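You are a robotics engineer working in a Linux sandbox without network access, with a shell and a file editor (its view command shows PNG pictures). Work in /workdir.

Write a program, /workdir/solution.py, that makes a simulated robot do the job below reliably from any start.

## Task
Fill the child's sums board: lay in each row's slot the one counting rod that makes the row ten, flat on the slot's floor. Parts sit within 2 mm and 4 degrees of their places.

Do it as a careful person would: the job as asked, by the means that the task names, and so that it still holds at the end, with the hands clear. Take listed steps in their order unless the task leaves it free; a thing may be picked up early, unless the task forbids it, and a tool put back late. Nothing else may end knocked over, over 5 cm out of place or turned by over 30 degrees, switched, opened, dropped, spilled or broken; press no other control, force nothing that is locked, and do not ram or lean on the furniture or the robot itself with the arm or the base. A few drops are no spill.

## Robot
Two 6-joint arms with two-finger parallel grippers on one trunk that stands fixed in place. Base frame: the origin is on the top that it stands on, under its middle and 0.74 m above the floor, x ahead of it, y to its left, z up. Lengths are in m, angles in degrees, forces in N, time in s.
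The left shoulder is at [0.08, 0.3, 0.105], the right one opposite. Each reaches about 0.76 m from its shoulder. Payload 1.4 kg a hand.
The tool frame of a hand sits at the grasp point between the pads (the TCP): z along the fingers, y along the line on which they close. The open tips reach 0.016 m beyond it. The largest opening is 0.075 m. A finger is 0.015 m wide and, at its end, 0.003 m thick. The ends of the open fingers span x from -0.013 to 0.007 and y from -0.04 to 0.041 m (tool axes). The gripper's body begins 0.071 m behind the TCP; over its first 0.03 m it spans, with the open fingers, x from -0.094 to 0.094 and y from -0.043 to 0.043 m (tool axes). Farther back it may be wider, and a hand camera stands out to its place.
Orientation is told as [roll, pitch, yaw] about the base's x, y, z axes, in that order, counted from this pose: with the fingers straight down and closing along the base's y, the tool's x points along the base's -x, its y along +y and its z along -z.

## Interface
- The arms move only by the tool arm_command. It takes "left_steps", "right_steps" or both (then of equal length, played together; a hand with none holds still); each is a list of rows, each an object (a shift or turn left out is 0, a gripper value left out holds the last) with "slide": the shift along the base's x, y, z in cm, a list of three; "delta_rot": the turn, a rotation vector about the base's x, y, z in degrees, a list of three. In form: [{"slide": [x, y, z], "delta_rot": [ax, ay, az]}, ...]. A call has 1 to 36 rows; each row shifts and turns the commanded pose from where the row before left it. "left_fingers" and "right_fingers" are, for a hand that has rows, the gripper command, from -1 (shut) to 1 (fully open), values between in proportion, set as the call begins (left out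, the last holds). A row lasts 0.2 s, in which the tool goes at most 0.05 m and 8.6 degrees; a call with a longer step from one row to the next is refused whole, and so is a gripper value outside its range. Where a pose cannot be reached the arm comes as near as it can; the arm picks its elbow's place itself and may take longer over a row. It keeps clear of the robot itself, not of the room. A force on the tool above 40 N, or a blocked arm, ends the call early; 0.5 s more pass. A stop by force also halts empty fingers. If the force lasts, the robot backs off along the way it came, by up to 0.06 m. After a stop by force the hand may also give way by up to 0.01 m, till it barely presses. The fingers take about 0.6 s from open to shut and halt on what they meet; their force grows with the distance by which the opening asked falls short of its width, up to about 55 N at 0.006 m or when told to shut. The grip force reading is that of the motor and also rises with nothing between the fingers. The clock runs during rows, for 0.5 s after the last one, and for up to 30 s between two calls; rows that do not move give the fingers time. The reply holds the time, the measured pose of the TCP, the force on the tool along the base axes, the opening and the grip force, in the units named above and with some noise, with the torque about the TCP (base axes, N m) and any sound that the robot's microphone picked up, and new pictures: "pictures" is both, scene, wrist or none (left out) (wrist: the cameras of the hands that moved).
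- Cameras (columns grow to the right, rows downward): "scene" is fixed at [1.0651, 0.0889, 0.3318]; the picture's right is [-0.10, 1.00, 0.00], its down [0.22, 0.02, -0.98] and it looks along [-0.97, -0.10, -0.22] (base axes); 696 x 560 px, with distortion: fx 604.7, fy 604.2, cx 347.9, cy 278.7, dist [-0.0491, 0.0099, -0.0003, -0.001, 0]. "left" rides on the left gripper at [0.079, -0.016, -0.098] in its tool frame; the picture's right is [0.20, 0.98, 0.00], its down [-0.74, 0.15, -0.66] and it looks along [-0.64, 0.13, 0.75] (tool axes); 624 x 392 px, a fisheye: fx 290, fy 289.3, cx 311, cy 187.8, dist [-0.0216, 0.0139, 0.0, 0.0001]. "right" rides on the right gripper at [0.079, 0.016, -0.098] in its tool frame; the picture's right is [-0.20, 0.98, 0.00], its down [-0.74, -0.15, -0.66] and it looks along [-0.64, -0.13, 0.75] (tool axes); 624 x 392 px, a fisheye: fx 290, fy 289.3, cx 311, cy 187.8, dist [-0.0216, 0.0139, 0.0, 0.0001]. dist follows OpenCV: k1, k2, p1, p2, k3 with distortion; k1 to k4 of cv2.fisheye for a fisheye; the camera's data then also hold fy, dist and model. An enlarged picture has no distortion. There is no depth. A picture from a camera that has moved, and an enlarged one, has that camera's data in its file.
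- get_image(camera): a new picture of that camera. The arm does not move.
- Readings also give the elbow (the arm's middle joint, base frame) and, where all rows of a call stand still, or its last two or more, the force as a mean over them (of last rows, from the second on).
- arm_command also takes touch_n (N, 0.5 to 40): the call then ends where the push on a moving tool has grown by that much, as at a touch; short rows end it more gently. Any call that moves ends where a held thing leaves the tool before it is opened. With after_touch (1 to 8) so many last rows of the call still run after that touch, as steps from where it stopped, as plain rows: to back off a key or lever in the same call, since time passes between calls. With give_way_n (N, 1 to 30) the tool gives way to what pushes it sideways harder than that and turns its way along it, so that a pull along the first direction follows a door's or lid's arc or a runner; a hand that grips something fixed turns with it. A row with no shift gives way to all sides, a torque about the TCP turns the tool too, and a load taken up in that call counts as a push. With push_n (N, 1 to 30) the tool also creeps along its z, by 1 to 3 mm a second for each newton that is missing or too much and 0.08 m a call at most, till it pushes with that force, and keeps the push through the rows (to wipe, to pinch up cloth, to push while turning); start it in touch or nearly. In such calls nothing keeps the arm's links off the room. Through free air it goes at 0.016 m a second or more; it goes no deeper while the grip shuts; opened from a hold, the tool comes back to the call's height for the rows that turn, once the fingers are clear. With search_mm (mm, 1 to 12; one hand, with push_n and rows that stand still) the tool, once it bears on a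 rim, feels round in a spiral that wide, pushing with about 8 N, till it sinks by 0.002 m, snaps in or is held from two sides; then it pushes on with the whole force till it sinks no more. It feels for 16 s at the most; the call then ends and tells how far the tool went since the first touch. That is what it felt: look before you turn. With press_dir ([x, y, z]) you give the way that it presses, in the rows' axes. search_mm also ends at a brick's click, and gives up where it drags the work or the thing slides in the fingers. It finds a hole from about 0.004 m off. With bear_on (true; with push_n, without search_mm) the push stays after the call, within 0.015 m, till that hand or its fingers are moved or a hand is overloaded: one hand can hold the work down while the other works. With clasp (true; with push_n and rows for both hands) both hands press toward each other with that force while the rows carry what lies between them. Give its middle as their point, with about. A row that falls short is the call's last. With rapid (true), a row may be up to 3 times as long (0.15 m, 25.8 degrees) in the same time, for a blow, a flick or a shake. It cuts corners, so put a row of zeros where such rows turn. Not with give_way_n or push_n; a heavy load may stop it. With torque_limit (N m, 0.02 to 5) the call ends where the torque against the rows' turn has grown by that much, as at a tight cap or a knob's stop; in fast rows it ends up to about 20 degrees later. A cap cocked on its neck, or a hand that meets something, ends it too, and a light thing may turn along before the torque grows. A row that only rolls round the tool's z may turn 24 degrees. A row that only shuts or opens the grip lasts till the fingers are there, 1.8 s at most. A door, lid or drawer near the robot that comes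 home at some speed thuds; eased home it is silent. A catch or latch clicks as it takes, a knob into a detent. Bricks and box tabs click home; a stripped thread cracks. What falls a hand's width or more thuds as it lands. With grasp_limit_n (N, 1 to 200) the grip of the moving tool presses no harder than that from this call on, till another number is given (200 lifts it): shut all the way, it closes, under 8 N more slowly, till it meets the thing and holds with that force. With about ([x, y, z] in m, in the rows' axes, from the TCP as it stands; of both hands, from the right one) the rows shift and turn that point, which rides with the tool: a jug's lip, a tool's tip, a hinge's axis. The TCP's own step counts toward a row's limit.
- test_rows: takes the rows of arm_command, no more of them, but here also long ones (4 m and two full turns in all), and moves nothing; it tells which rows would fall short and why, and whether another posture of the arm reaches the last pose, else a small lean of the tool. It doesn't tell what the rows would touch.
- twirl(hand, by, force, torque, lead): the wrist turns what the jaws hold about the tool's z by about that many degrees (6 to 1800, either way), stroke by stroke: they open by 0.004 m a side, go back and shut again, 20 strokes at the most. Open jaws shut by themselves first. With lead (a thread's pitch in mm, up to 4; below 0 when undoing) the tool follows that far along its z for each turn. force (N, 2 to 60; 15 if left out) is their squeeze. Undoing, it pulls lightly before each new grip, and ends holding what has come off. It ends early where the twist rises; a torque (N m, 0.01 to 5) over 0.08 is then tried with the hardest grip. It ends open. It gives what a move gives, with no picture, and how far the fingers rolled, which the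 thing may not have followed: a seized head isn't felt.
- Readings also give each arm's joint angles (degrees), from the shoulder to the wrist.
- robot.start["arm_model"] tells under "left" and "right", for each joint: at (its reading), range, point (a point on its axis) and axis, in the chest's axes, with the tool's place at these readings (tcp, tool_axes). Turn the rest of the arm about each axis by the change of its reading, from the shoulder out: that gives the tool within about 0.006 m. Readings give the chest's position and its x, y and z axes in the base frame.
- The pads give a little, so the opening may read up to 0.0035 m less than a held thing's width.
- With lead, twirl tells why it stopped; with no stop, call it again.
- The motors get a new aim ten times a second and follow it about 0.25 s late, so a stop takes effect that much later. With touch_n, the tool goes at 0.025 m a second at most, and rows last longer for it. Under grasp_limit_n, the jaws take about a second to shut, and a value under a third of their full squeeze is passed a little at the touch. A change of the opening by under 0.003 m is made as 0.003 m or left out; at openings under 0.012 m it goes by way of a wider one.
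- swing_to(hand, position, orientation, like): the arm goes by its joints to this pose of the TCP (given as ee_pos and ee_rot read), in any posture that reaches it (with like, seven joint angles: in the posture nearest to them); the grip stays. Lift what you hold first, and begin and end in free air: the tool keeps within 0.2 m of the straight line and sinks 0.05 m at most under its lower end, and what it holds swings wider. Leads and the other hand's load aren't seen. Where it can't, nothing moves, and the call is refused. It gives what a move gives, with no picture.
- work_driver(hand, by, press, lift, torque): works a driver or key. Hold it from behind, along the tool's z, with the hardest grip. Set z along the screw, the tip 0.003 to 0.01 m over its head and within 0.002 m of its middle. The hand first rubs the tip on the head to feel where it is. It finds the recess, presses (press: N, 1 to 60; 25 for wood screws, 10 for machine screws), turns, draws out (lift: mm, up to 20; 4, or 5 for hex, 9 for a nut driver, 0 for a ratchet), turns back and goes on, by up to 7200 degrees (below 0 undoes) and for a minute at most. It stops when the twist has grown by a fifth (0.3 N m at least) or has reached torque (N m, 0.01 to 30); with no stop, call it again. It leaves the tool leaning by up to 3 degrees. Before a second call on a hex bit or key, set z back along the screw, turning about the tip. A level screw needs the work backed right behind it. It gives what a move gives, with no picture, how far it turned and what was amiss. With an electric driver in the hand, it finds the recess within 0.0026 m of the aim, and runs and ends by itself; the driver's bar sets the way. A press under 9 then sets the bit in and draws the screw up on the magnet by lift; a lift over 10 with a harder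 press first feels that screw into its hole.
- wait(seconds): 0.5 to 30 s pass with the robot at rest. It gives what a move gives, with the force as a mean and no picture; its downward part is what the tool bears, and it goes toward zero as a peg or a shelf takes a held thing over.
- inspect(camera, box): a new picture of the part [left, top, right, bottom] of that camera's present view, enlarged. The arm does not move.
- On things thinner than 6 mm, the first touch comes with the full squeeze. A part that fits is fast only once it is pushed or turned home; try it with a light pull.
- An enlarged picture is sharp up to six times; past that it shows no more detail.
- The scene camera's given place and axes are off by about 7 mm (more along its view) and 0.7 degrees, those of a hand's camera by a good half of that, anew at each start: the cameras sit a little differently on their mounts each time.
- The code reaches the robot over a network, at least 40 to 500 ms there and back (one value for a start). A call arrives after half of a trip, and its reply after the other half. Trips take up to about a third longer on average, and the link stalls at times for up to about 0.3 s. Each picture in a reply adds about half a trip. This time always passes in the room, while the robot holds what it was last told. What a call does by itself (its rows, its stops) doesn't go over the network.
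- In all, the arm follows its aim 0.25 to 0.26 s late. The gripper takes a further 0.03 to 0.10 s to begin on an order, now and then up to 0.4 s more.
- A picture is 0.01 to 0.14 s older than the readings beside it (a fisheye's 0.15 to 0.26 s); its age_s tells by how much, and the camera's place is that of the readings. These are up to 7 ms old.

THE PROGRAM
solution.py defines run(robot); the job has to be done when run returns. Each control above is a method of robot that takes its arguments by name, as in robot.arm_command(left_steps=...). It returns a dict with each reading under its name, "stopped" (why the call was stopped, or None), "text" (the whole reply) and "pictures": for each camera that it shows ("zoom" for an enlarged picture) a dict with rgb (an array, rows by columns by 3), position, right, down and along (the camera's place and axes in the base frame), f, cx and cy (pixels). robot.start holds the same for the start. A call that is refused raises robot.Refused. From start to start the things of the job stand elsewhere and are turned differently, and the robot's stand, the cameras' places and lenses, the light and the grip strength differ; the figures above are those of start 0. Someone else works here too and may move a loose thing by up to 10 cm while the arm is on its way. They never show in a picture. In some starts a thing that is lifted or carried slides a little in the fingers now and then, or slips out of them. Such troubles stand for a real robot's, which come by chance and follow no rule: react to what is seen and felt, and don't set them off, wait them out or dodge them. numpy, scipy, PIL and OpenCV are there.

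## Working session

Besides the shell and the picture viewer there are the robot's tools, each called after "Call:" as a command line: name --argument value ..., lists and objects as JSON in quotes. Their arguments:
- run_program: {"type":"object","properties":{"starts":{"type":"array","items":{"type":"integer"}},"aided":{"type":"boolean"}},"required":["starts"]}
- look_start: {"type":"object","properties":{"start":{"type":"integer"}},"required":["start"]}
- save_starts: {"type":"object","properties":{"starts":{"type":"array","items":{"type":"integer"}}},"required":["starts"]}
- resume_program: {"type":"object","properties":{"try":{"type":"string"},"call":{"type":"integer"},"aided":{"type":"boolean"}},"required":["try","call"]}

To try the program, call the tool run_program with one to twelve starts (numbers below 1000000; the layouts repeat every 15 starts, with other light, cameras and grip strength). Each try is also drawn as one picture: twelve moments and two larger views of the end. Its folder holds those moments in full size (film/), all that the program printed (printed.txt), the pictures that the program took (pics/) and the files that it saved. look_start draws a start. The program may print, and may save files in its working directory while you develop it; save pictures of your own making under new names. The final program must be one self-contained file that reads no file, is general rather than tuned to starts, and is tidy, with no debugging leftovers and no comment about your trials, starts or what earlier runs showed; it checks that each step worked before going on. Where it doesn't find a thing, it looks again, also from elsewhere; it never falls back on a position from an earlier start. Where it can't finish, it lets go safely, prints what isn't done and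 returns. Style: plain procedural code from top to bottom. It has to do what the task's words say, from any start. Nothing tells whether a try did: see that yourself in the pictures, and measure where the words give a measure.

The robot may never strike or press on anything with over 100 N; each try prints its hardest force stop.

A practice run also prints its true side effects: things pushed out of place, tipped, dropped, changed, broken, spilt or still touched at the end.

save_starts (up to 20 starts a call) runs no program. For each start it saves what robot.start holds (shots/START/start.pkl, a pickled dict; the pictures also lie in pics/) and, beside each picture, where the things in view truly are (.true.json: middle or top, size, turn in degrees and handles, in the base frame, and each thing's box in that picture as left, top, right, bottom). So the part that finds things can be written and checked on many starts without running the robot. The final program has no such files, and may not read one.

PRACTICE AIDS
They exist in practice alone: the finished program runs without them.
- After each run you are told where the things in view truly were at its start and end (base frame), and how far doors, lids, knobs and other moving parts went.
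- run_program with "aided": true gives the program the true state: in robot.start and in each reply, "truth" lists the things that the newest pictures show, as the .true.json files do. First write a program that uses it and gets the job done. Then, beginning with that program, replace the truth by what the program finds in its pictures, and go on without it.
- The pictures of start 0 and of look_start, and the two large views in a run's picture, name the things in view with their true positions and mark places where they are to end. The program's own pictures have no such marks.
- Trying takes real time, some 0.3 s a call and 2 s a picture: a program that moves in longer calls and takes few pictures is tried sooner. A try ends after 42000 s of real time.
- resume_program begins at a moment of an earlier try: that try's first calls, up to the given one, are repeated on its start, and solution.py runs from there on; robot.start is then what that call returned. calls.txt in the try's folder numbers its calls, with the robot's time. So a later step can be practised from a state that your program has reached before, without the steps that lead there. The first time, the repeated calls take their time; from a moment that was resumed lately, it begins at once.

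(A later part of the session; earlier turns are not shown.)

```bash
cd /workdir && cat src/f_job.py
```

```text
# ---------------------------------------------------------------- taking a rod

def holds_rod(arm):
    return UNIT - 0.0045 < arm.opening < UNIT + 0.003


def squared(held):
    """A rod's pose in the tool's frame once the pads have centred and squared it."""
    pitch = np.degrees(np.arctan2(held[2, 0], held[0, 0]))
    return pose((0, -pitch, 0), (held[0, 3], 0, held[2, 3])) @ pose(FINGERS_DOWN)


def see_held_rod(view, size, held):
    """The rod's pose in the tool's frame: as it was, unless this picture shows that it has slid or
    swung in the fingers."""
    tool = view.camera @ inverse(true_mount(view.arm))
    kept = fit_rod(view, size, tool @ held, [0.3, 0.3, 0.5, 0.002, 0.001, 0.001])
    slides = [turned_about((0, pitch, 0), (0, 0, 0.011)) @ pose(shift=(0, 0, drop))
              for drop, pitch in product((-0.002, 0.002, 0.006), (0, -6, 6, -12, 12))]
    slid = best_of(fit_rod(view, size, tool @ slide @ held, [0.5, 2, 0.5, 0.003, 0.001, 0.0015]) for slide in slides)
    if slid is None:
        return held
    numeral_moved = not -0.0045 < (find_numeral(view, size, tool @ held, 0.01) or 0) < 0.003
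    swung = (abs(turn_of(inverse(tool @ held) @ slid.pose)[1]) > 2 + 15 / size
             and slid.share > 0.75 and slid.whole and (kept is None or slid.score > 3 * kept.score))
    return squared(inverse(tool) @ slid.pose) if numeral_moved or swung else held


def rise(arm, height=HOVER, aside=(0, 0), opening=None, picture=False):
    target = pose(shift=(*aside, height)) @ true_tool(arm, arm.q)
    q = within_reach(arm, target, q=arm.q)
    return glide(arm, target if q is None else true_tool(arm, q), 0.012, opening, picture)


def others_moved(job, view, size):
    """Bring the board and the other loose rods up to date, and tell whether any rod has moved."""
    board_in(job, view, False)
    moved = False
    for other in sorted(set(job.rods) - {size}):
        fit = see_loose_rod(job, view, other, False)
        if fit and fit.share > 0.8 and fit.marks >= 2 and far_apart(fit.pose, job.rods[other], 180):
            job.rods[other], moved = fit.pose, True
    return moved


def follow_rod(job, view, size, close=False):
    """Bring the rod's pose up to date. Returns whether it lies about as it was taken to lie.
    From close by, the hand's shadow may hide its edges, so then it is only sharpened if it can be."""
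    before, fit = job.rods[size], None
    if close:
        spread, spans = [0.3, 0.5, 1, 0.002, 0.002, 0.001], (0.003, 0.002, 0.0012)
        fit = fit_rod(view, size, before, spread, known_boxes(job, size), spans)
    fit = fit or see_loose_rod(job, view, size)
    if fit:
        job.rods[size] = turned_like(fit.pose, before, size)
        if size in job.blank_faces and fit.pose[2, 2] > 0.8 and find_numeral(view, size, fit.pose, 0.004) is not None:
            del job.blank_faces[size]
            return False
    elif not close:
        job.lost[size] = job.rods.pop(size)
    return size in job.rods and not far_apart(before, job.rods[size])


def reach_down(job, size, choice):
    """Bring the open fingers down round the rod, step by step with a picture after each."""
    arm, tips = choice.arm, (0, 0, TIP_REACH)
    for back, leeway in ((0.022, 0), (0, 1), (0, 1.2), (0, 1.5), (0, 1.5)):
        q = within_reach(arm, job.rods[size] @ choice.taking @ pose(shift=(0, 0, -back)), 30 if back else 6, arm.q, 3)
        reply = None if q is None else glide(arm, true_tool(arm, q), 0.008 if back else 0.005, picture=True)
        if reply is None or reply["stopped"] or not follow_rod(job, view_from(arm, reply), size, True):
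            return False
        miss = np.abs(apply(inverse(job.rods[size]) @ true_tool(arm, arm.q), tips) - apply(choice.taking, tips))
        if np.all(miss < leeway * np.array([0.004, 0.004, 0.0018])):
            return True
        if not back and miss.max() > 0.007:
            return False
    return False


def take_rod(job, size, choice):
    """Pick a rod up with the chosen grip and note its pose in the hand. Returns whether that worked."""
    arm = choice.arm
    reply = travel(job, arm, choice.hover, opening=choice.opening, picture=True)
    if not reply["stopped"]:
        view = view_from(arm, reply)
        moved = others_moved(job, view, size)
        if (not follow_rod(job, view, size) or moved) and size in job.rods:
            return False
        if size not in job.rods:
            job.empty_places.append((size, job.lost[size]))
    if not reply["stopped"] and size in job.rods and reach_down(job, size, choice):
        held = inverse(true_tool(arm, arm.q)) @ job.rods[size] @ choice.turn
        set_fingers(arm, 0)
        if holds_rod(arm):
            choice.source = job.rods.pop(size) @ choice.turn
            choice.held = see_held_rod(view_from(arm, rise(arm, picture=True)), size, squared(held))
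            return True
    job.failed_grips[size].append(choice)
    set_fingers(arm, choice.opening)
    rise(arm)
    return False


# ---------------------------------------------------------------- laying it down

def carry(job, size, choice, place):
    """Take the held rod through the air to a pose. Returns the reply, or None where that failed."""
    arm = choice.arm
    q = within_reach(arm, place @ inverse(choice.held), margin=3)
    if q is None or not holds_rod(arm):
        return None
    reply = travel(job, arm, q, with_load(size, choice.held), picture=True)
    return None if reply["stopped"] else reply


def line_up(job, size, choice):
    """Bring the rod's low corner just over its slot, checking rod and board in each picture.
    Returns the board's pose as seen from there, or None."""
    arm, way, planned = choice.arm, choice.way, job.board
    reply = carry(job, size, choice, tipped_pose(planned, size, way, (*AIM[:2], 30)))
    for attempt in range(6):
        if reply is None or reply["stopped"] or not holds_rod(arm):
            return None
        view = view_from(arm, reply)
        choice.held = see_held_rod(view, size, choice.held)
        board = board_in(job, view, True, {size: true_tool(arm, arm.q) @ choice.held})
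        if board is None or far_apart(planned, job.board):
            return None
        aim = tipped_pose(board, size, way, AIM)
        miss = six_numbers(inverse(aim) @ true_tool(arm, arm.q) @ choice.held)
        if np.all(np.abs(miss) < AIM_TOLERANCE * max(1, attempt / 3)):
            return board
        if within_reach(arm, aim @ inverse(choice.held), 0, arm.q, 2) is None:
            return None
        reply = glide(arm, aim @ inverse(choice.held), 0.005, picture=True)
    return None


def put_in(job, size, choice, board, effort):
    """Work the rod into its slot, and tell whether it may be let go: the arm's readings or the picture
    show it down in the slot, or it lies no higher than the rim and can only be judged from above."""
    arm = choice.arm
    stations = insertion_stations(board, size, choice.way, choice.held, effort)
    if any(within_reach(arm, target, 0, arm.q, 2) is None for target, _, _ in stations):
        return False
    reply = bear(arm, stations)
    job.doubt[34:, 34:] += np.diag(np.square(BOARD_SLIDE))
    if reply["stopped"] or not holds_rod(arm):
        return False
    rod = inverse(slot_pose(board, size)) @ true_tool(arm, arm.q) @ choice.held
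    height = apply(rod, np.outer((-1, 1), (size * UNIT / 2, 0, 0)))[:, 2].max()
    if height < 0.003:
        return True
    view = view_from(arm, reply)
    board = board_in(job, view, False, {size: slot_pose(board, size)})
    return height < BOARD_TOP - SLOT_FLOOR if board is None else is_seated(job, view, board, size)


def let_go(arm):
    """Open the fingers no wider than the gaps between rods allow, draw them back and lift the hand.
    Where one finger is under the rod, they go out level so as not to lift it."""
    set_fingers(arm, TIGHT_OPENING)
    tool = true_tool(arm, arm.q)
    back = -0.03 * tool[:3, 2]
    rise(arm, back[2] if abs(tool[2, 1]) < 0.7 else -0.002, back[:2])
    return view_from(arm, rise(arm, 0.03, opening=PICK_OPENING, picture=True))


def lay_rod(job, size, choice):
    """Lay the held rod in its slot and check it there. Returns whether it has left the hand so."""
    arm = choice.arm
    for effort in (1.0, 1.0, 1.15, 1.3):
        board = line_up(job, size, choice)
        if board is not None and put_in(job, size, choice, board, effort):
            view = let_go(arm)
            job.done.add(size)
            board = board_in(job, view, True)
            if board is None or not is_seated(job, view, board, size):
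                inspect_slots(job, [size])
            return True
        if not holds_rod(arm):
            break
        rise(arm, 0.03)
    return False


def set_down(job, size, choice):
    """Put the held rod on a free spot of the table, else back where it lay, to take it anew.
    Where it has slipped out of the fingers, note where to look for it."""
    arm = choice.arm
    if holds_rod(arm):
        for spot in (choose_spot(job, size, choice, laying_ways(job, size)), choice.source):
            reply = None if spot is None else carry(job, size, choice, raised(spot, HOVER))
            if reply and holds_rod(arm):
                choice.held = see_held_rod(view_from(arm, reply), size, choice.held)
                q = within_reach(arm, raised(spot, -0.002) @ inverse(choice.held), q=arm.q, margin=2)
                if q is not None:
                    glide(arm, true_tool(arm, q), 0.006)
                    break
    if holds_rod(arm):
        height = height_under(size, true_tool(arm, arm.q) @ choice.held)
        if height > 0.004:
            rise(arm, -height)
    rod = true_tool(arm, arm.q) @ choice.held
    job.rods[size] = top_up(rod, size)
    if not holds_rod(arm):
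        job.blank_faces[size] = []
    elif size in job.blank_faces:
        turned = inverse(job.rods[size]) @ rod @ inverse(choice.turn)
        job.blank_faces[size] = apply(turned, [*job.blank_faces[size], (0, 0, 1)])
    follow_rod(job, let_go(arm), size)


# ---------------------------------------------------------------- the job

def next_rod(job, tries):
    """The size of the rod to work on next, or None: first what lies or may lie on the board or on
    another rod, then from the longest to the shortest. Stubborn rods are put off, and so are those
    that have to be rolled over, which takes a clear table. A rod whose slot is blocked has to wait."""
    def on_table(size):
        return size in job.rods and job.rods[size][2, 3] < UNIT / 2 + 0.005

    def rank(size):
        return tries[size] // TRIES_IN_A_ROW, on_table(size), on_table(size) and size in job.blank_faces, -size

    return min((size for size in NAMES if size not in job.done and tries[size] < MOST_TRIES
                and not (on_table(size) and is_blocked(job, size))), key=rank, default=None)


def work_on(job, size):
    """One try at getting a rod into its slot. Returns whether it was found where a hand can take it."""
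    choice = choose_grip(job, size)
    if choice is None:
        find_rods(job, [size], near=job.rods.get(size, job.lost.get(size, job.board)))
        choice = choose_grip(job, size)
    if choice and take_rod(job, size, choice) and not (choice.way and lay_rod(job, size, choice)):
        stuck = choice.way and holds_rod(choice.arm)
        set_down(job, size, choice)
        if stuck:
            job.failed_grips[size].append(choice)
            find_board(job)
    return choice is not None


def run(robot):
    job, unchecked = make_job(robot), set()
    views = find_board(job)
    job.home = job.board
    if job.board is not None:
        find_rods(job, list(NAMES), views)
        tries = dict.fromkeys(NAMES, 0)
        while size := next_rod(job, tries):
            if tries[size] >= NUMERAL_TRIES:
                job.blank_faces.pop(size, None)
            tries[size] += 1 if work_on(job, size) else TRIES_IN_A_ROW
            if next_rod(job, tries) is None:
                unchecked = inspect_slots(job, job.done)
    park(job)
    if job.board is None:
        print("The sums board was not found.")
    for size, name in NAMES.items():
        if size not in job.done:
            print(f"Not done: the {name} rod is not in row {10 - size}.")
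        elif size in unchecked:
            print(f"The {name} rod was laid in row {10 - size}, but could not be checked at the end.")
    if len(job.done - unchecked) == len(NAMES):
        print("All ten rods were seen lying in their slots.")
```

```bash
cd /workdir && cat > pp.py <<'EOF'
import sys,glob,cv2,numpy as np,os
run=sys.argv[1];a,b=map(int,sys.argv[2].split('-'));out=sys.argv[3];cols=int(sys.argv[4]) if len(sys.argv)>4 else 5;sc=float(sys.argv[5]) if len(sys.argv)>5 else .6
ims=[]
for f in sorted(glob.glob(f'runs/{run}/pics/*.png')):
    n=int(os.path.basename(f)[:3])
    if a<=n<=b and 'scene' not in f:
        im=cv2.resize(cv2.imread(f),None,fx=sc,fy=sc,interpolation=cv2.INTER_AREA)
        cv2.putText(im,os.path.basename(f)[:5],(5,20),0,.6,(255,255,0),2);ims.append(im)
while len(ims)%cols: ims.append(np.zeros_like(ims[0]))
cv2.imwrite(out,np.vstack([np.hstack(ims[i:i+cols]) for i in range(0,len(ims),cols)]))
EOF
python pp.py 023_start69 204-266 v/s69a.png; python pp.py 023_start69 268-323 v/s69b.png;  python pp.py 023_start69 29-55 v/s69c.png
```

```text
(no output)
```

View /workdir/v/s69a.png

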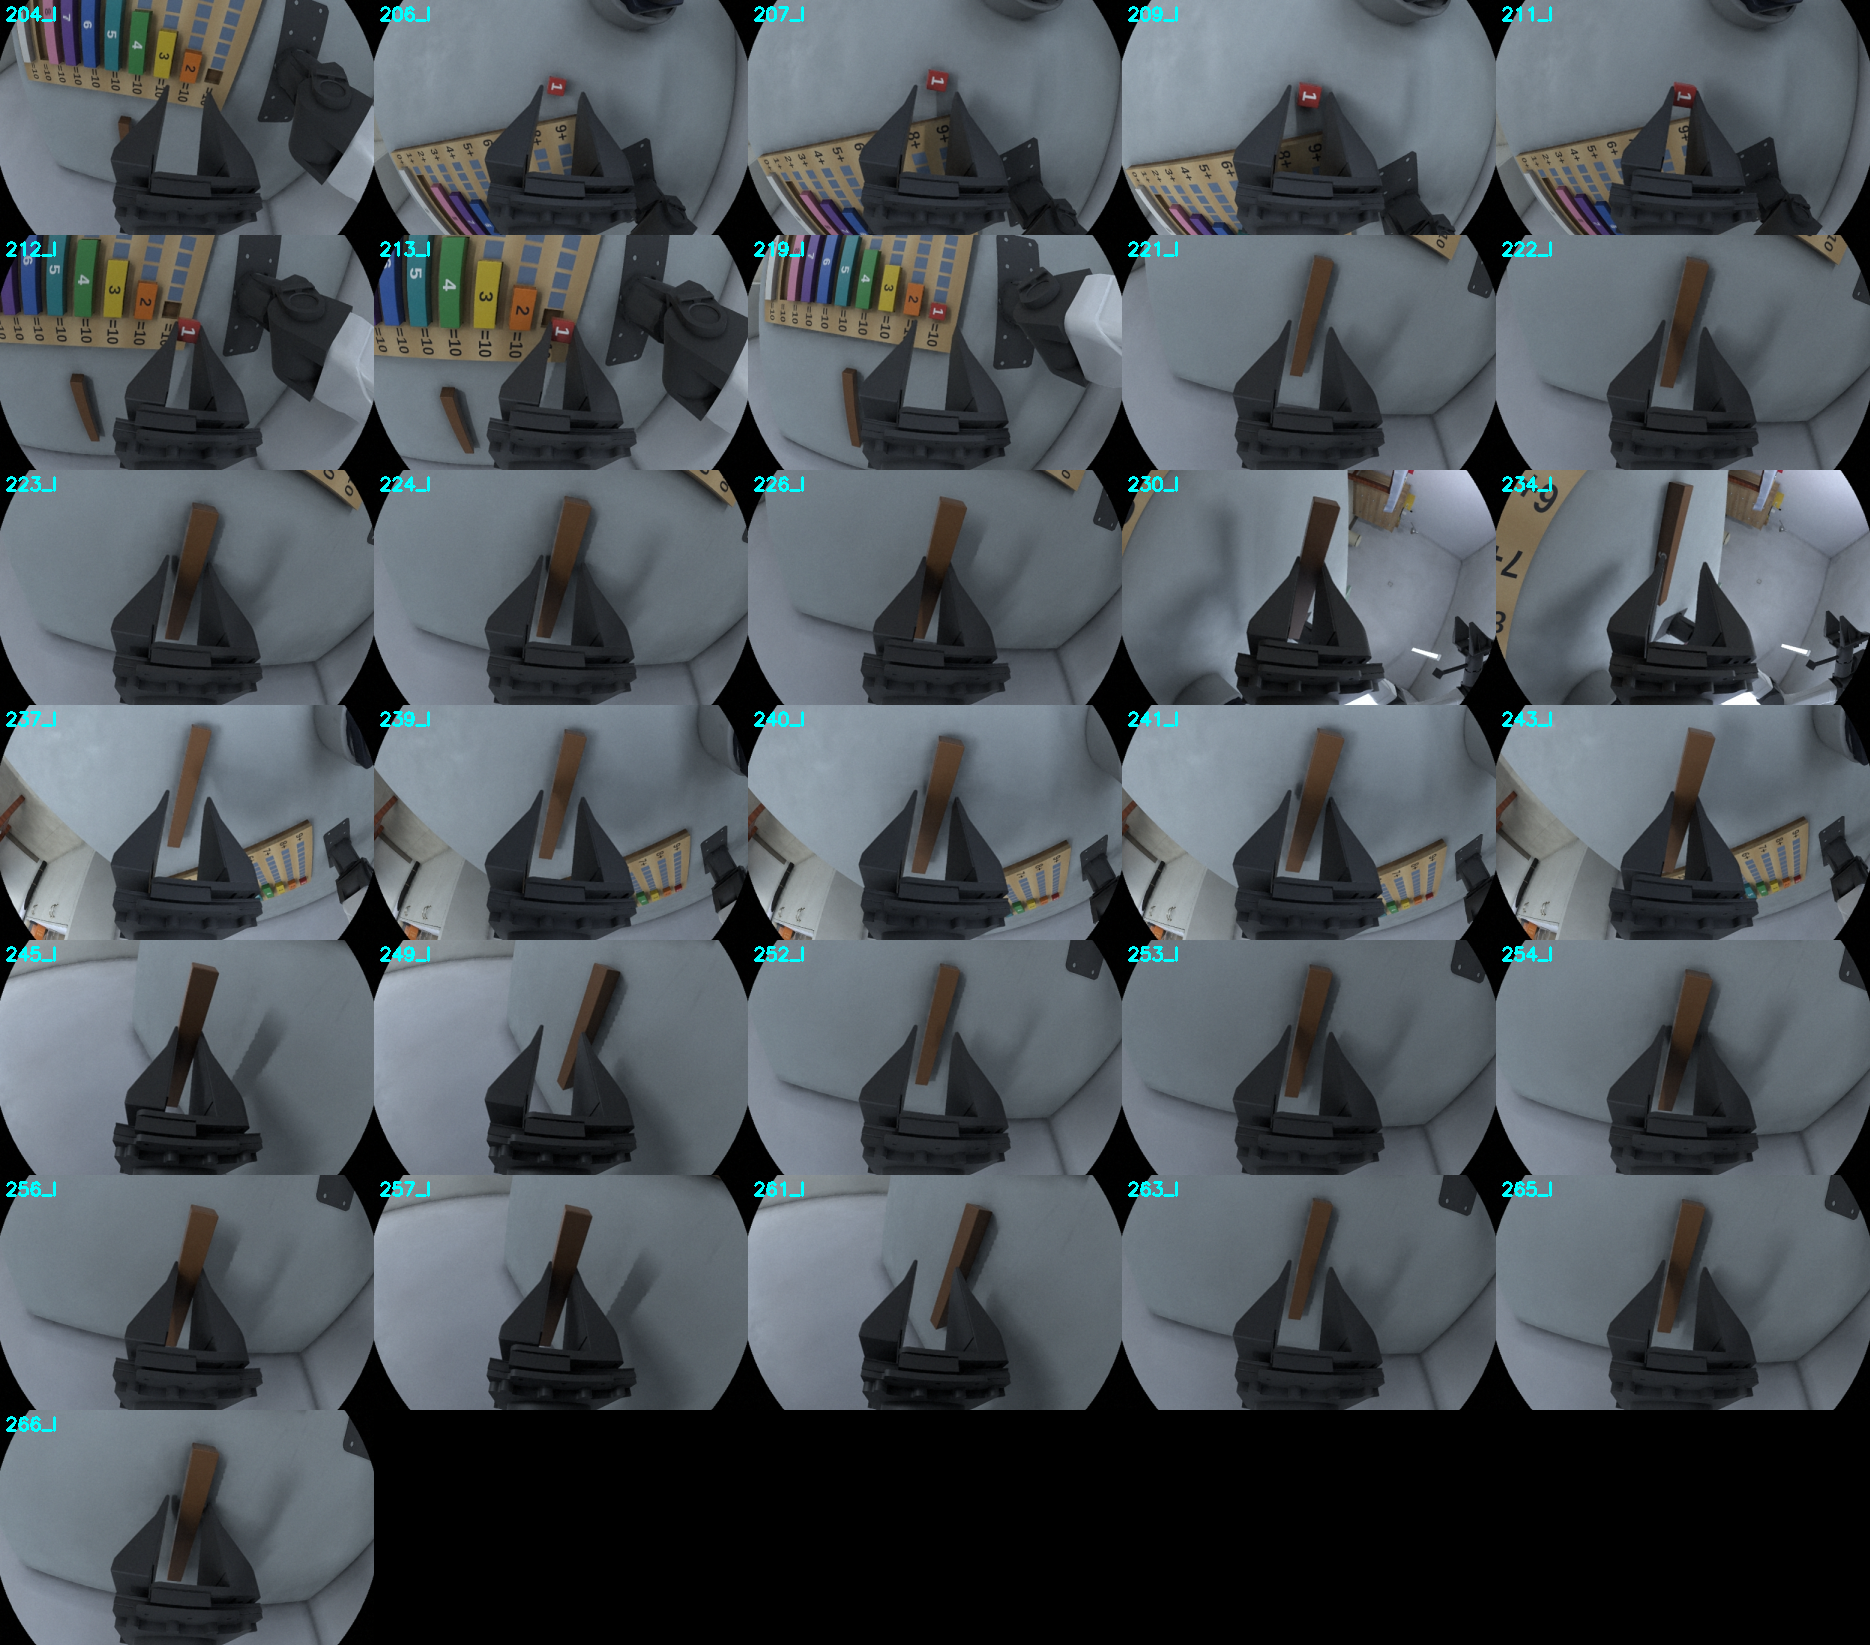

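View /workdir/v/s69c.png

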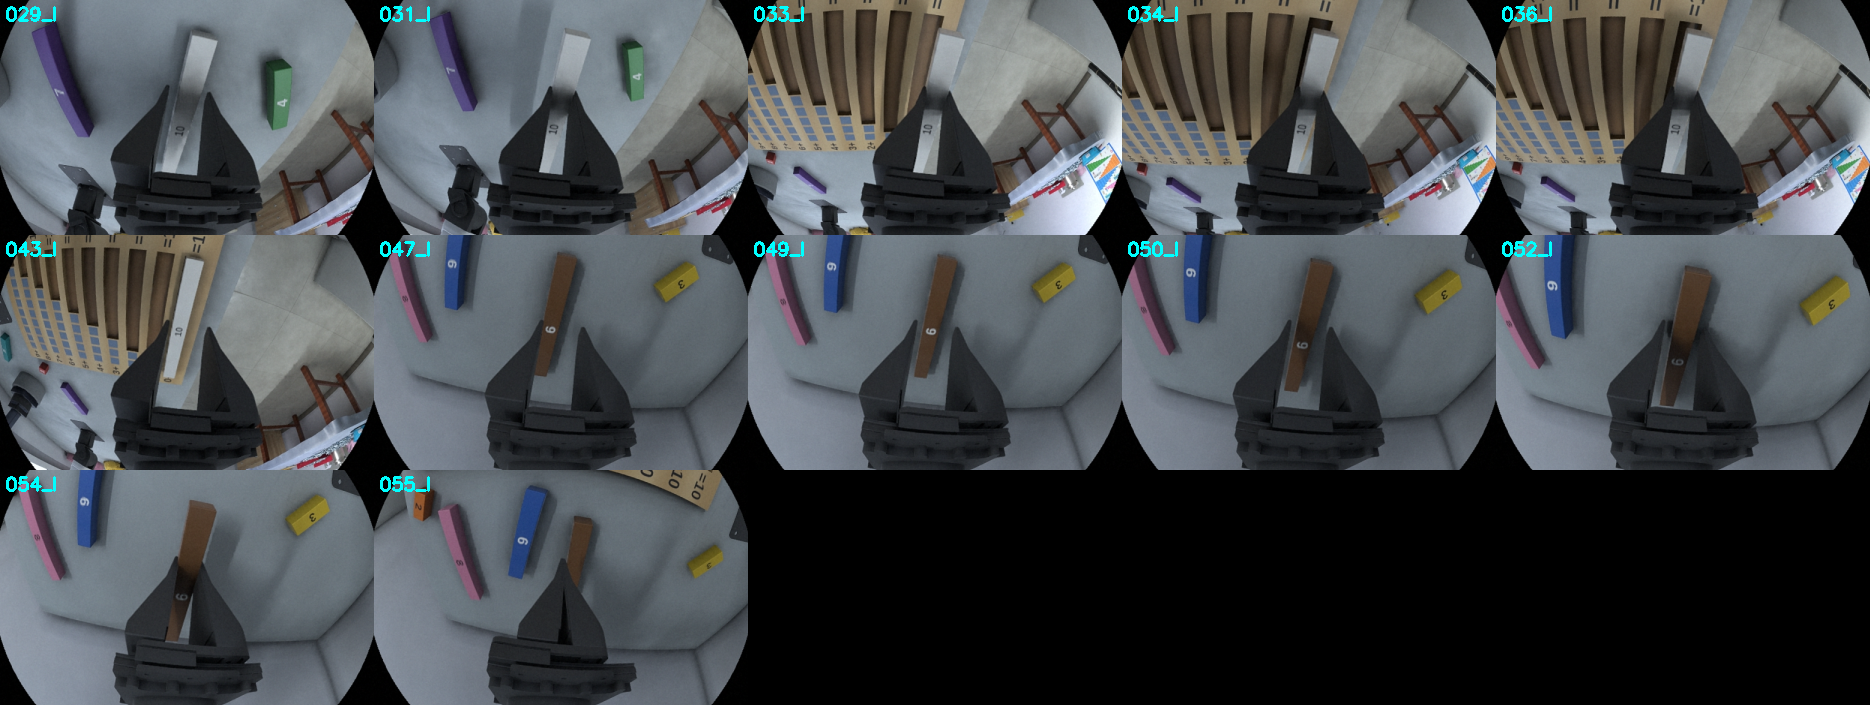

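View /workdir/v/s69b.png

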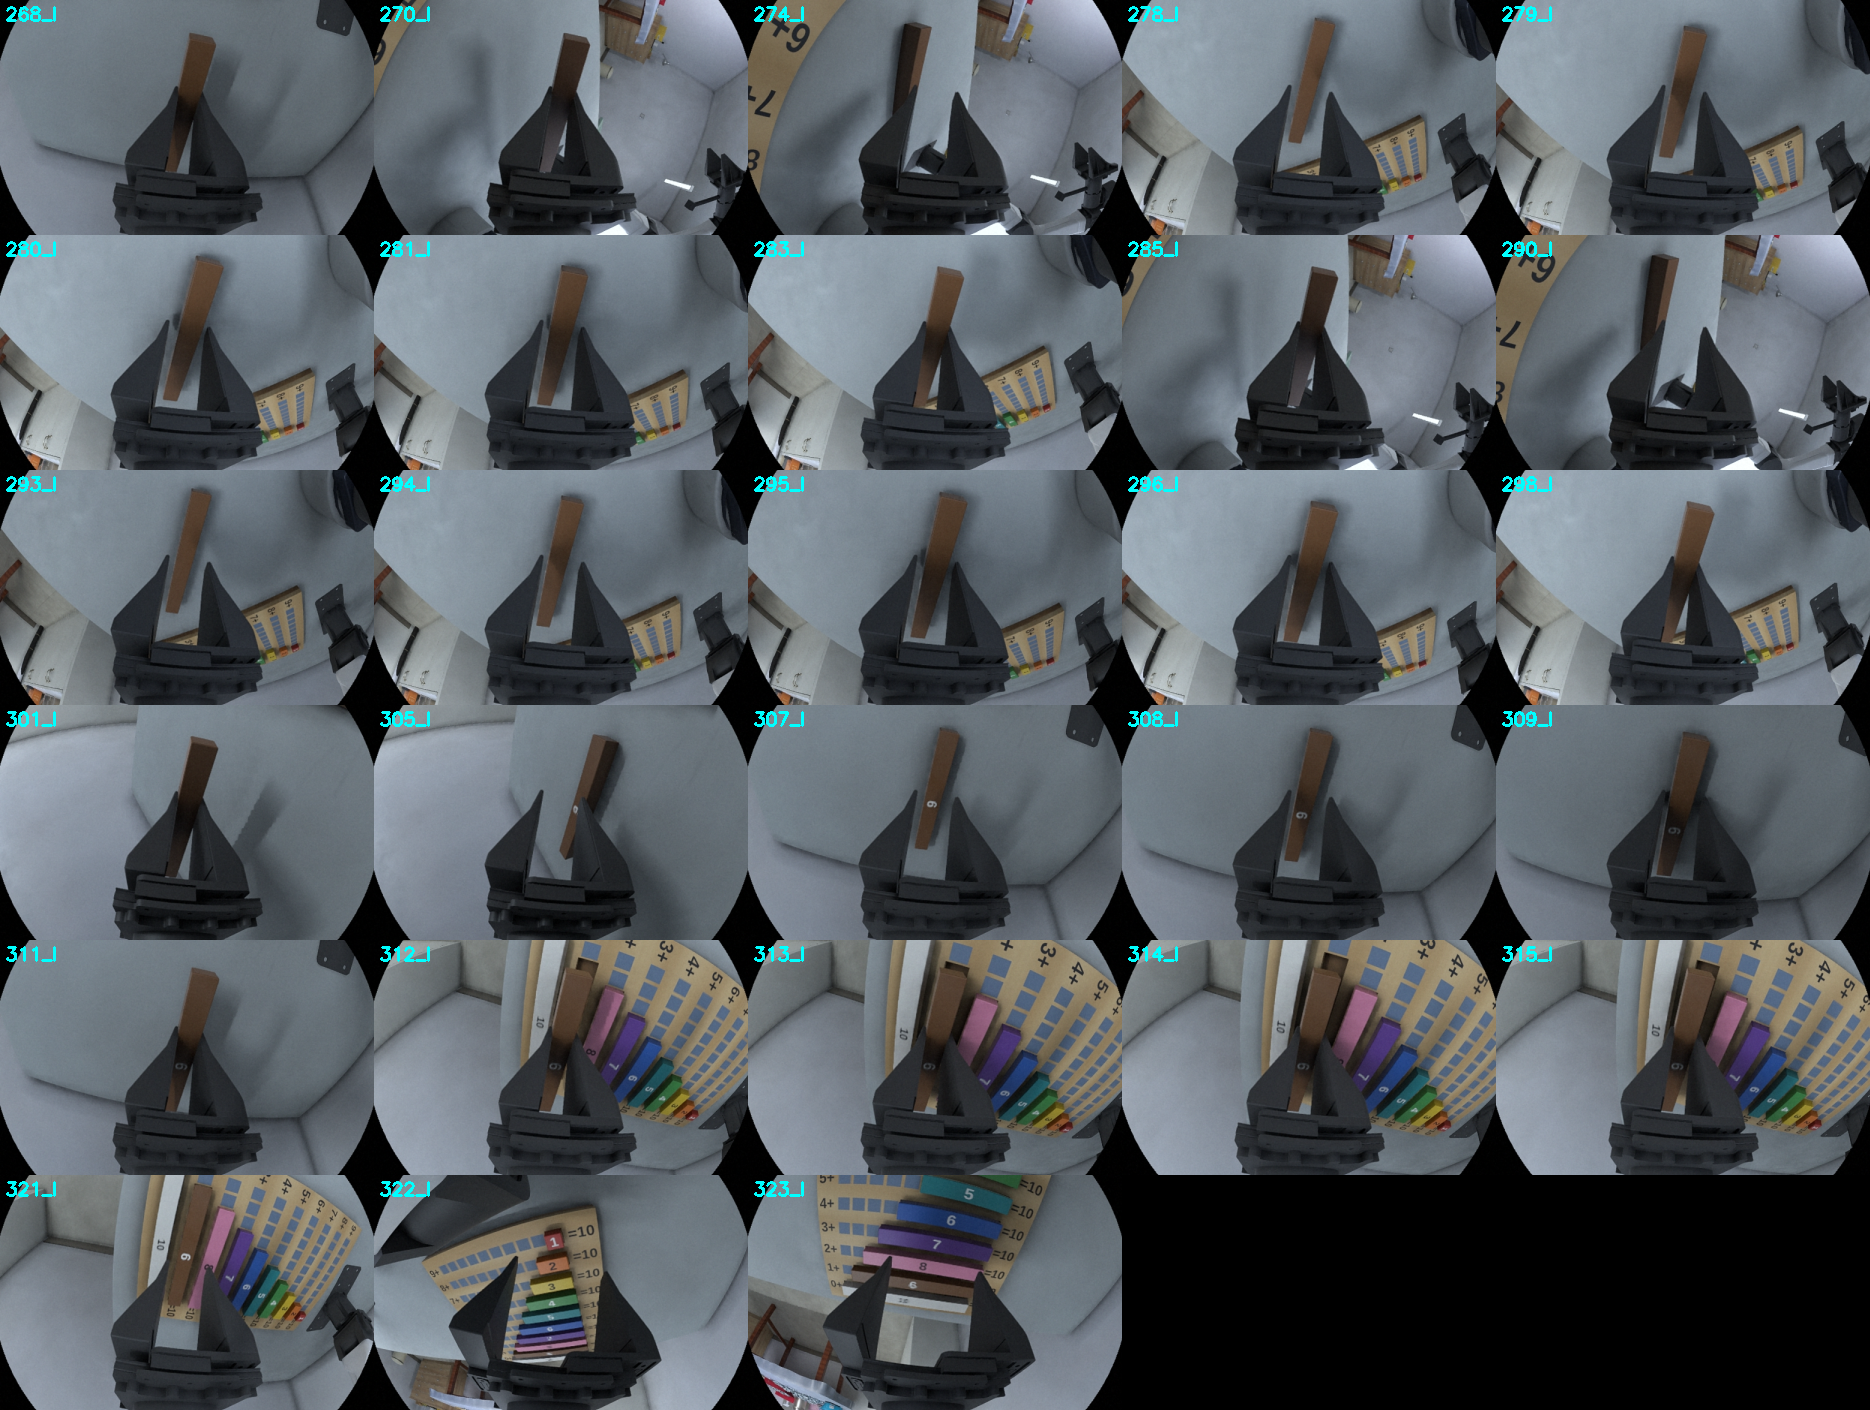

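```bash
cd /workdir && for d in runs/023_start*; do echo "$d: $(grep swing_to $d/calls.txt | awk '{printf "%s@%s ", $1,$2}') | end $(tail -1 $d/calls.txt)"; done; grep -n "swing_to" -B14 -A10 src/b_arm.py | head -90
python - <<'EOF'
import glob,cv2,numpy as np,os
for d in sorted(glob.glob('/workdir/runs/023_start*')):
    out=[]
    for f in sorted(glob.glob(d+'/pics/*.png')):
        if 'scene' in f: continue
        im=cv2.imread(f).astype(float)
        if 'right' in f: im=im[:,::-1]
        p=im[185:215,292:322]
        out.append((np.percentile(p.max(2),90)+2*np.percentile(p.max(2)-p.min(2),90),os.path.basename(f)[:5]))
    out.sort();print(d[-2:],[(n,int(v)) for v,n in out[:6]])
EOF
```

```text
runs/023_start66: 115@325.6 116@326.4  | end 216 594.2 s arm_command
runs/023_start67:  | end 166 541.8 s arm_command
runs/023_start68: 53@171.5 54@172.4  | end 175 531.8 s arm_command
runs/023_start69: 41@138.1 42@139.1  | end 277 839.9 s arm_command
runs/023_start70:  | end 166 618.8 s arm_command
runs/023_start71:  | end 167 565.9 s arm_command
runs/023_start72:  | end 157 516.7 s arm_command
runs/023_start73:  | end 161 497.3 s arm_command
runs/023_start74:  | end 181 569.3 s arm_command
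runs/023_start75:  | end 162 565.2 s arm_command
runs/023_start76:  | end 186 591.6 s arm_command
runs/023_start77:  | end 152 440.9 s arm_command
116-        count = 1 + int(max(np.linalg.norm((b - a)[:3, 3]) / 0.048, angle_between(a, b) / 8.3))
117-        steps += [blend(a, b, (i + 1) / count) for i in range(count)]
118-    return steps
119-
120-
121-def falls_short(reply):
122-    return "short" in reply["text"]
123-
124-
125-def settle(arm, reply):
126-    """After a stop of either arm the commanded pose is unknown: set it to where the arm has got to."""
127-    name = arm.name
128-    arm.command = read_pose(arm, reply)
129-    try:
130:        take_readings(arm, arm.robot.swing_to(
131-            hand=name, position=list(reply[name + "_ee_pos"]), orientation=list(reply[name + "_ee_rot"]),
132-            like=list(reply[name + "_joint angles"])))
133-    except arm.robot.Refused:
134-        pass
135-    arm.goal, arm.push = arm.q.copy(), np.zeros(6)
136-
137-
138-def play(arm, path, opening=None, picture=False):
139-    """Run through a list of joint angles, one a row, leading each joint by its friction's lag.
140-
66 [('047_l', 33), ('052_l', 41), ('050_l', 45), ('049_l', 47), ('045_l', 56), ('066_l', 58)]
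67 [('053_l', 36), ('130_l', 46), ('054_l', 56), ('057_l', 58), ('062_l', 62), ('060_l', 64)]
68 [('072_l', 49), ('048_l', 50), ('138_l', 51), ('075_l', 51), ('203_l', 57), ('051_l', 59)]
69 [('257_l', 31), ('301_l', 32), ('256_l', 39), ('245_l', 41), ('226_l', 42), ('268_l', 47)]
70 [('145_r', 81), ('143_r', 85), ('128_r', 94), ('130_r', 100), ('032_r', 105), ('034_r', 109)]
71 [('038_r', 64), ('040_r', 64), ('149_r', 64), ('037_r', 65), ('042_r', 68), ('150_r', 69)]
72 [('029_r', 48), ('025_r', 49), ('027_r', 50), ('031_r', 50), ('133_r', 57), ('134_r', 57)]
73 [('051_l', 48), ('053_l', 49), ('050_l', 49), ('108_l', 63), ('142_l', 65), ('143_l', 66)]
74 [('026_r', 61), ('156_r', 66), ('157_r', 67), ('028_r', 70), ('044_r', 70), ('155_r', 72)]
75 [('056_l', 38), ('057_l', 50), ('059_l', 51), ('054_l', 61), ('125_r', 70), ('032_r', 91)]
76 [('045_l', 50), ('158_l', 57), ('173_l', 57), ('156_l', 58), ('157_l', 58), ('171_l', 66)]
77 [('047_l', 56), ('066_l', 61), ('068_l', 61), ('133_l', 63), ('135_l', 63), ('069_l', 65)]
```

```bash
cd /workdir && for s in 66 67 68 70 71 72 73 74 75 76 77; do python pp.py 023_start$s 1-999 v/all$s.png 10 .3; done; python pp.py 023_start66 125-185 v/s66a.png 6 .5; python pp.py 023_start68 58-100 v/s68a.png 6 .5
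```

```text
(no output)
```

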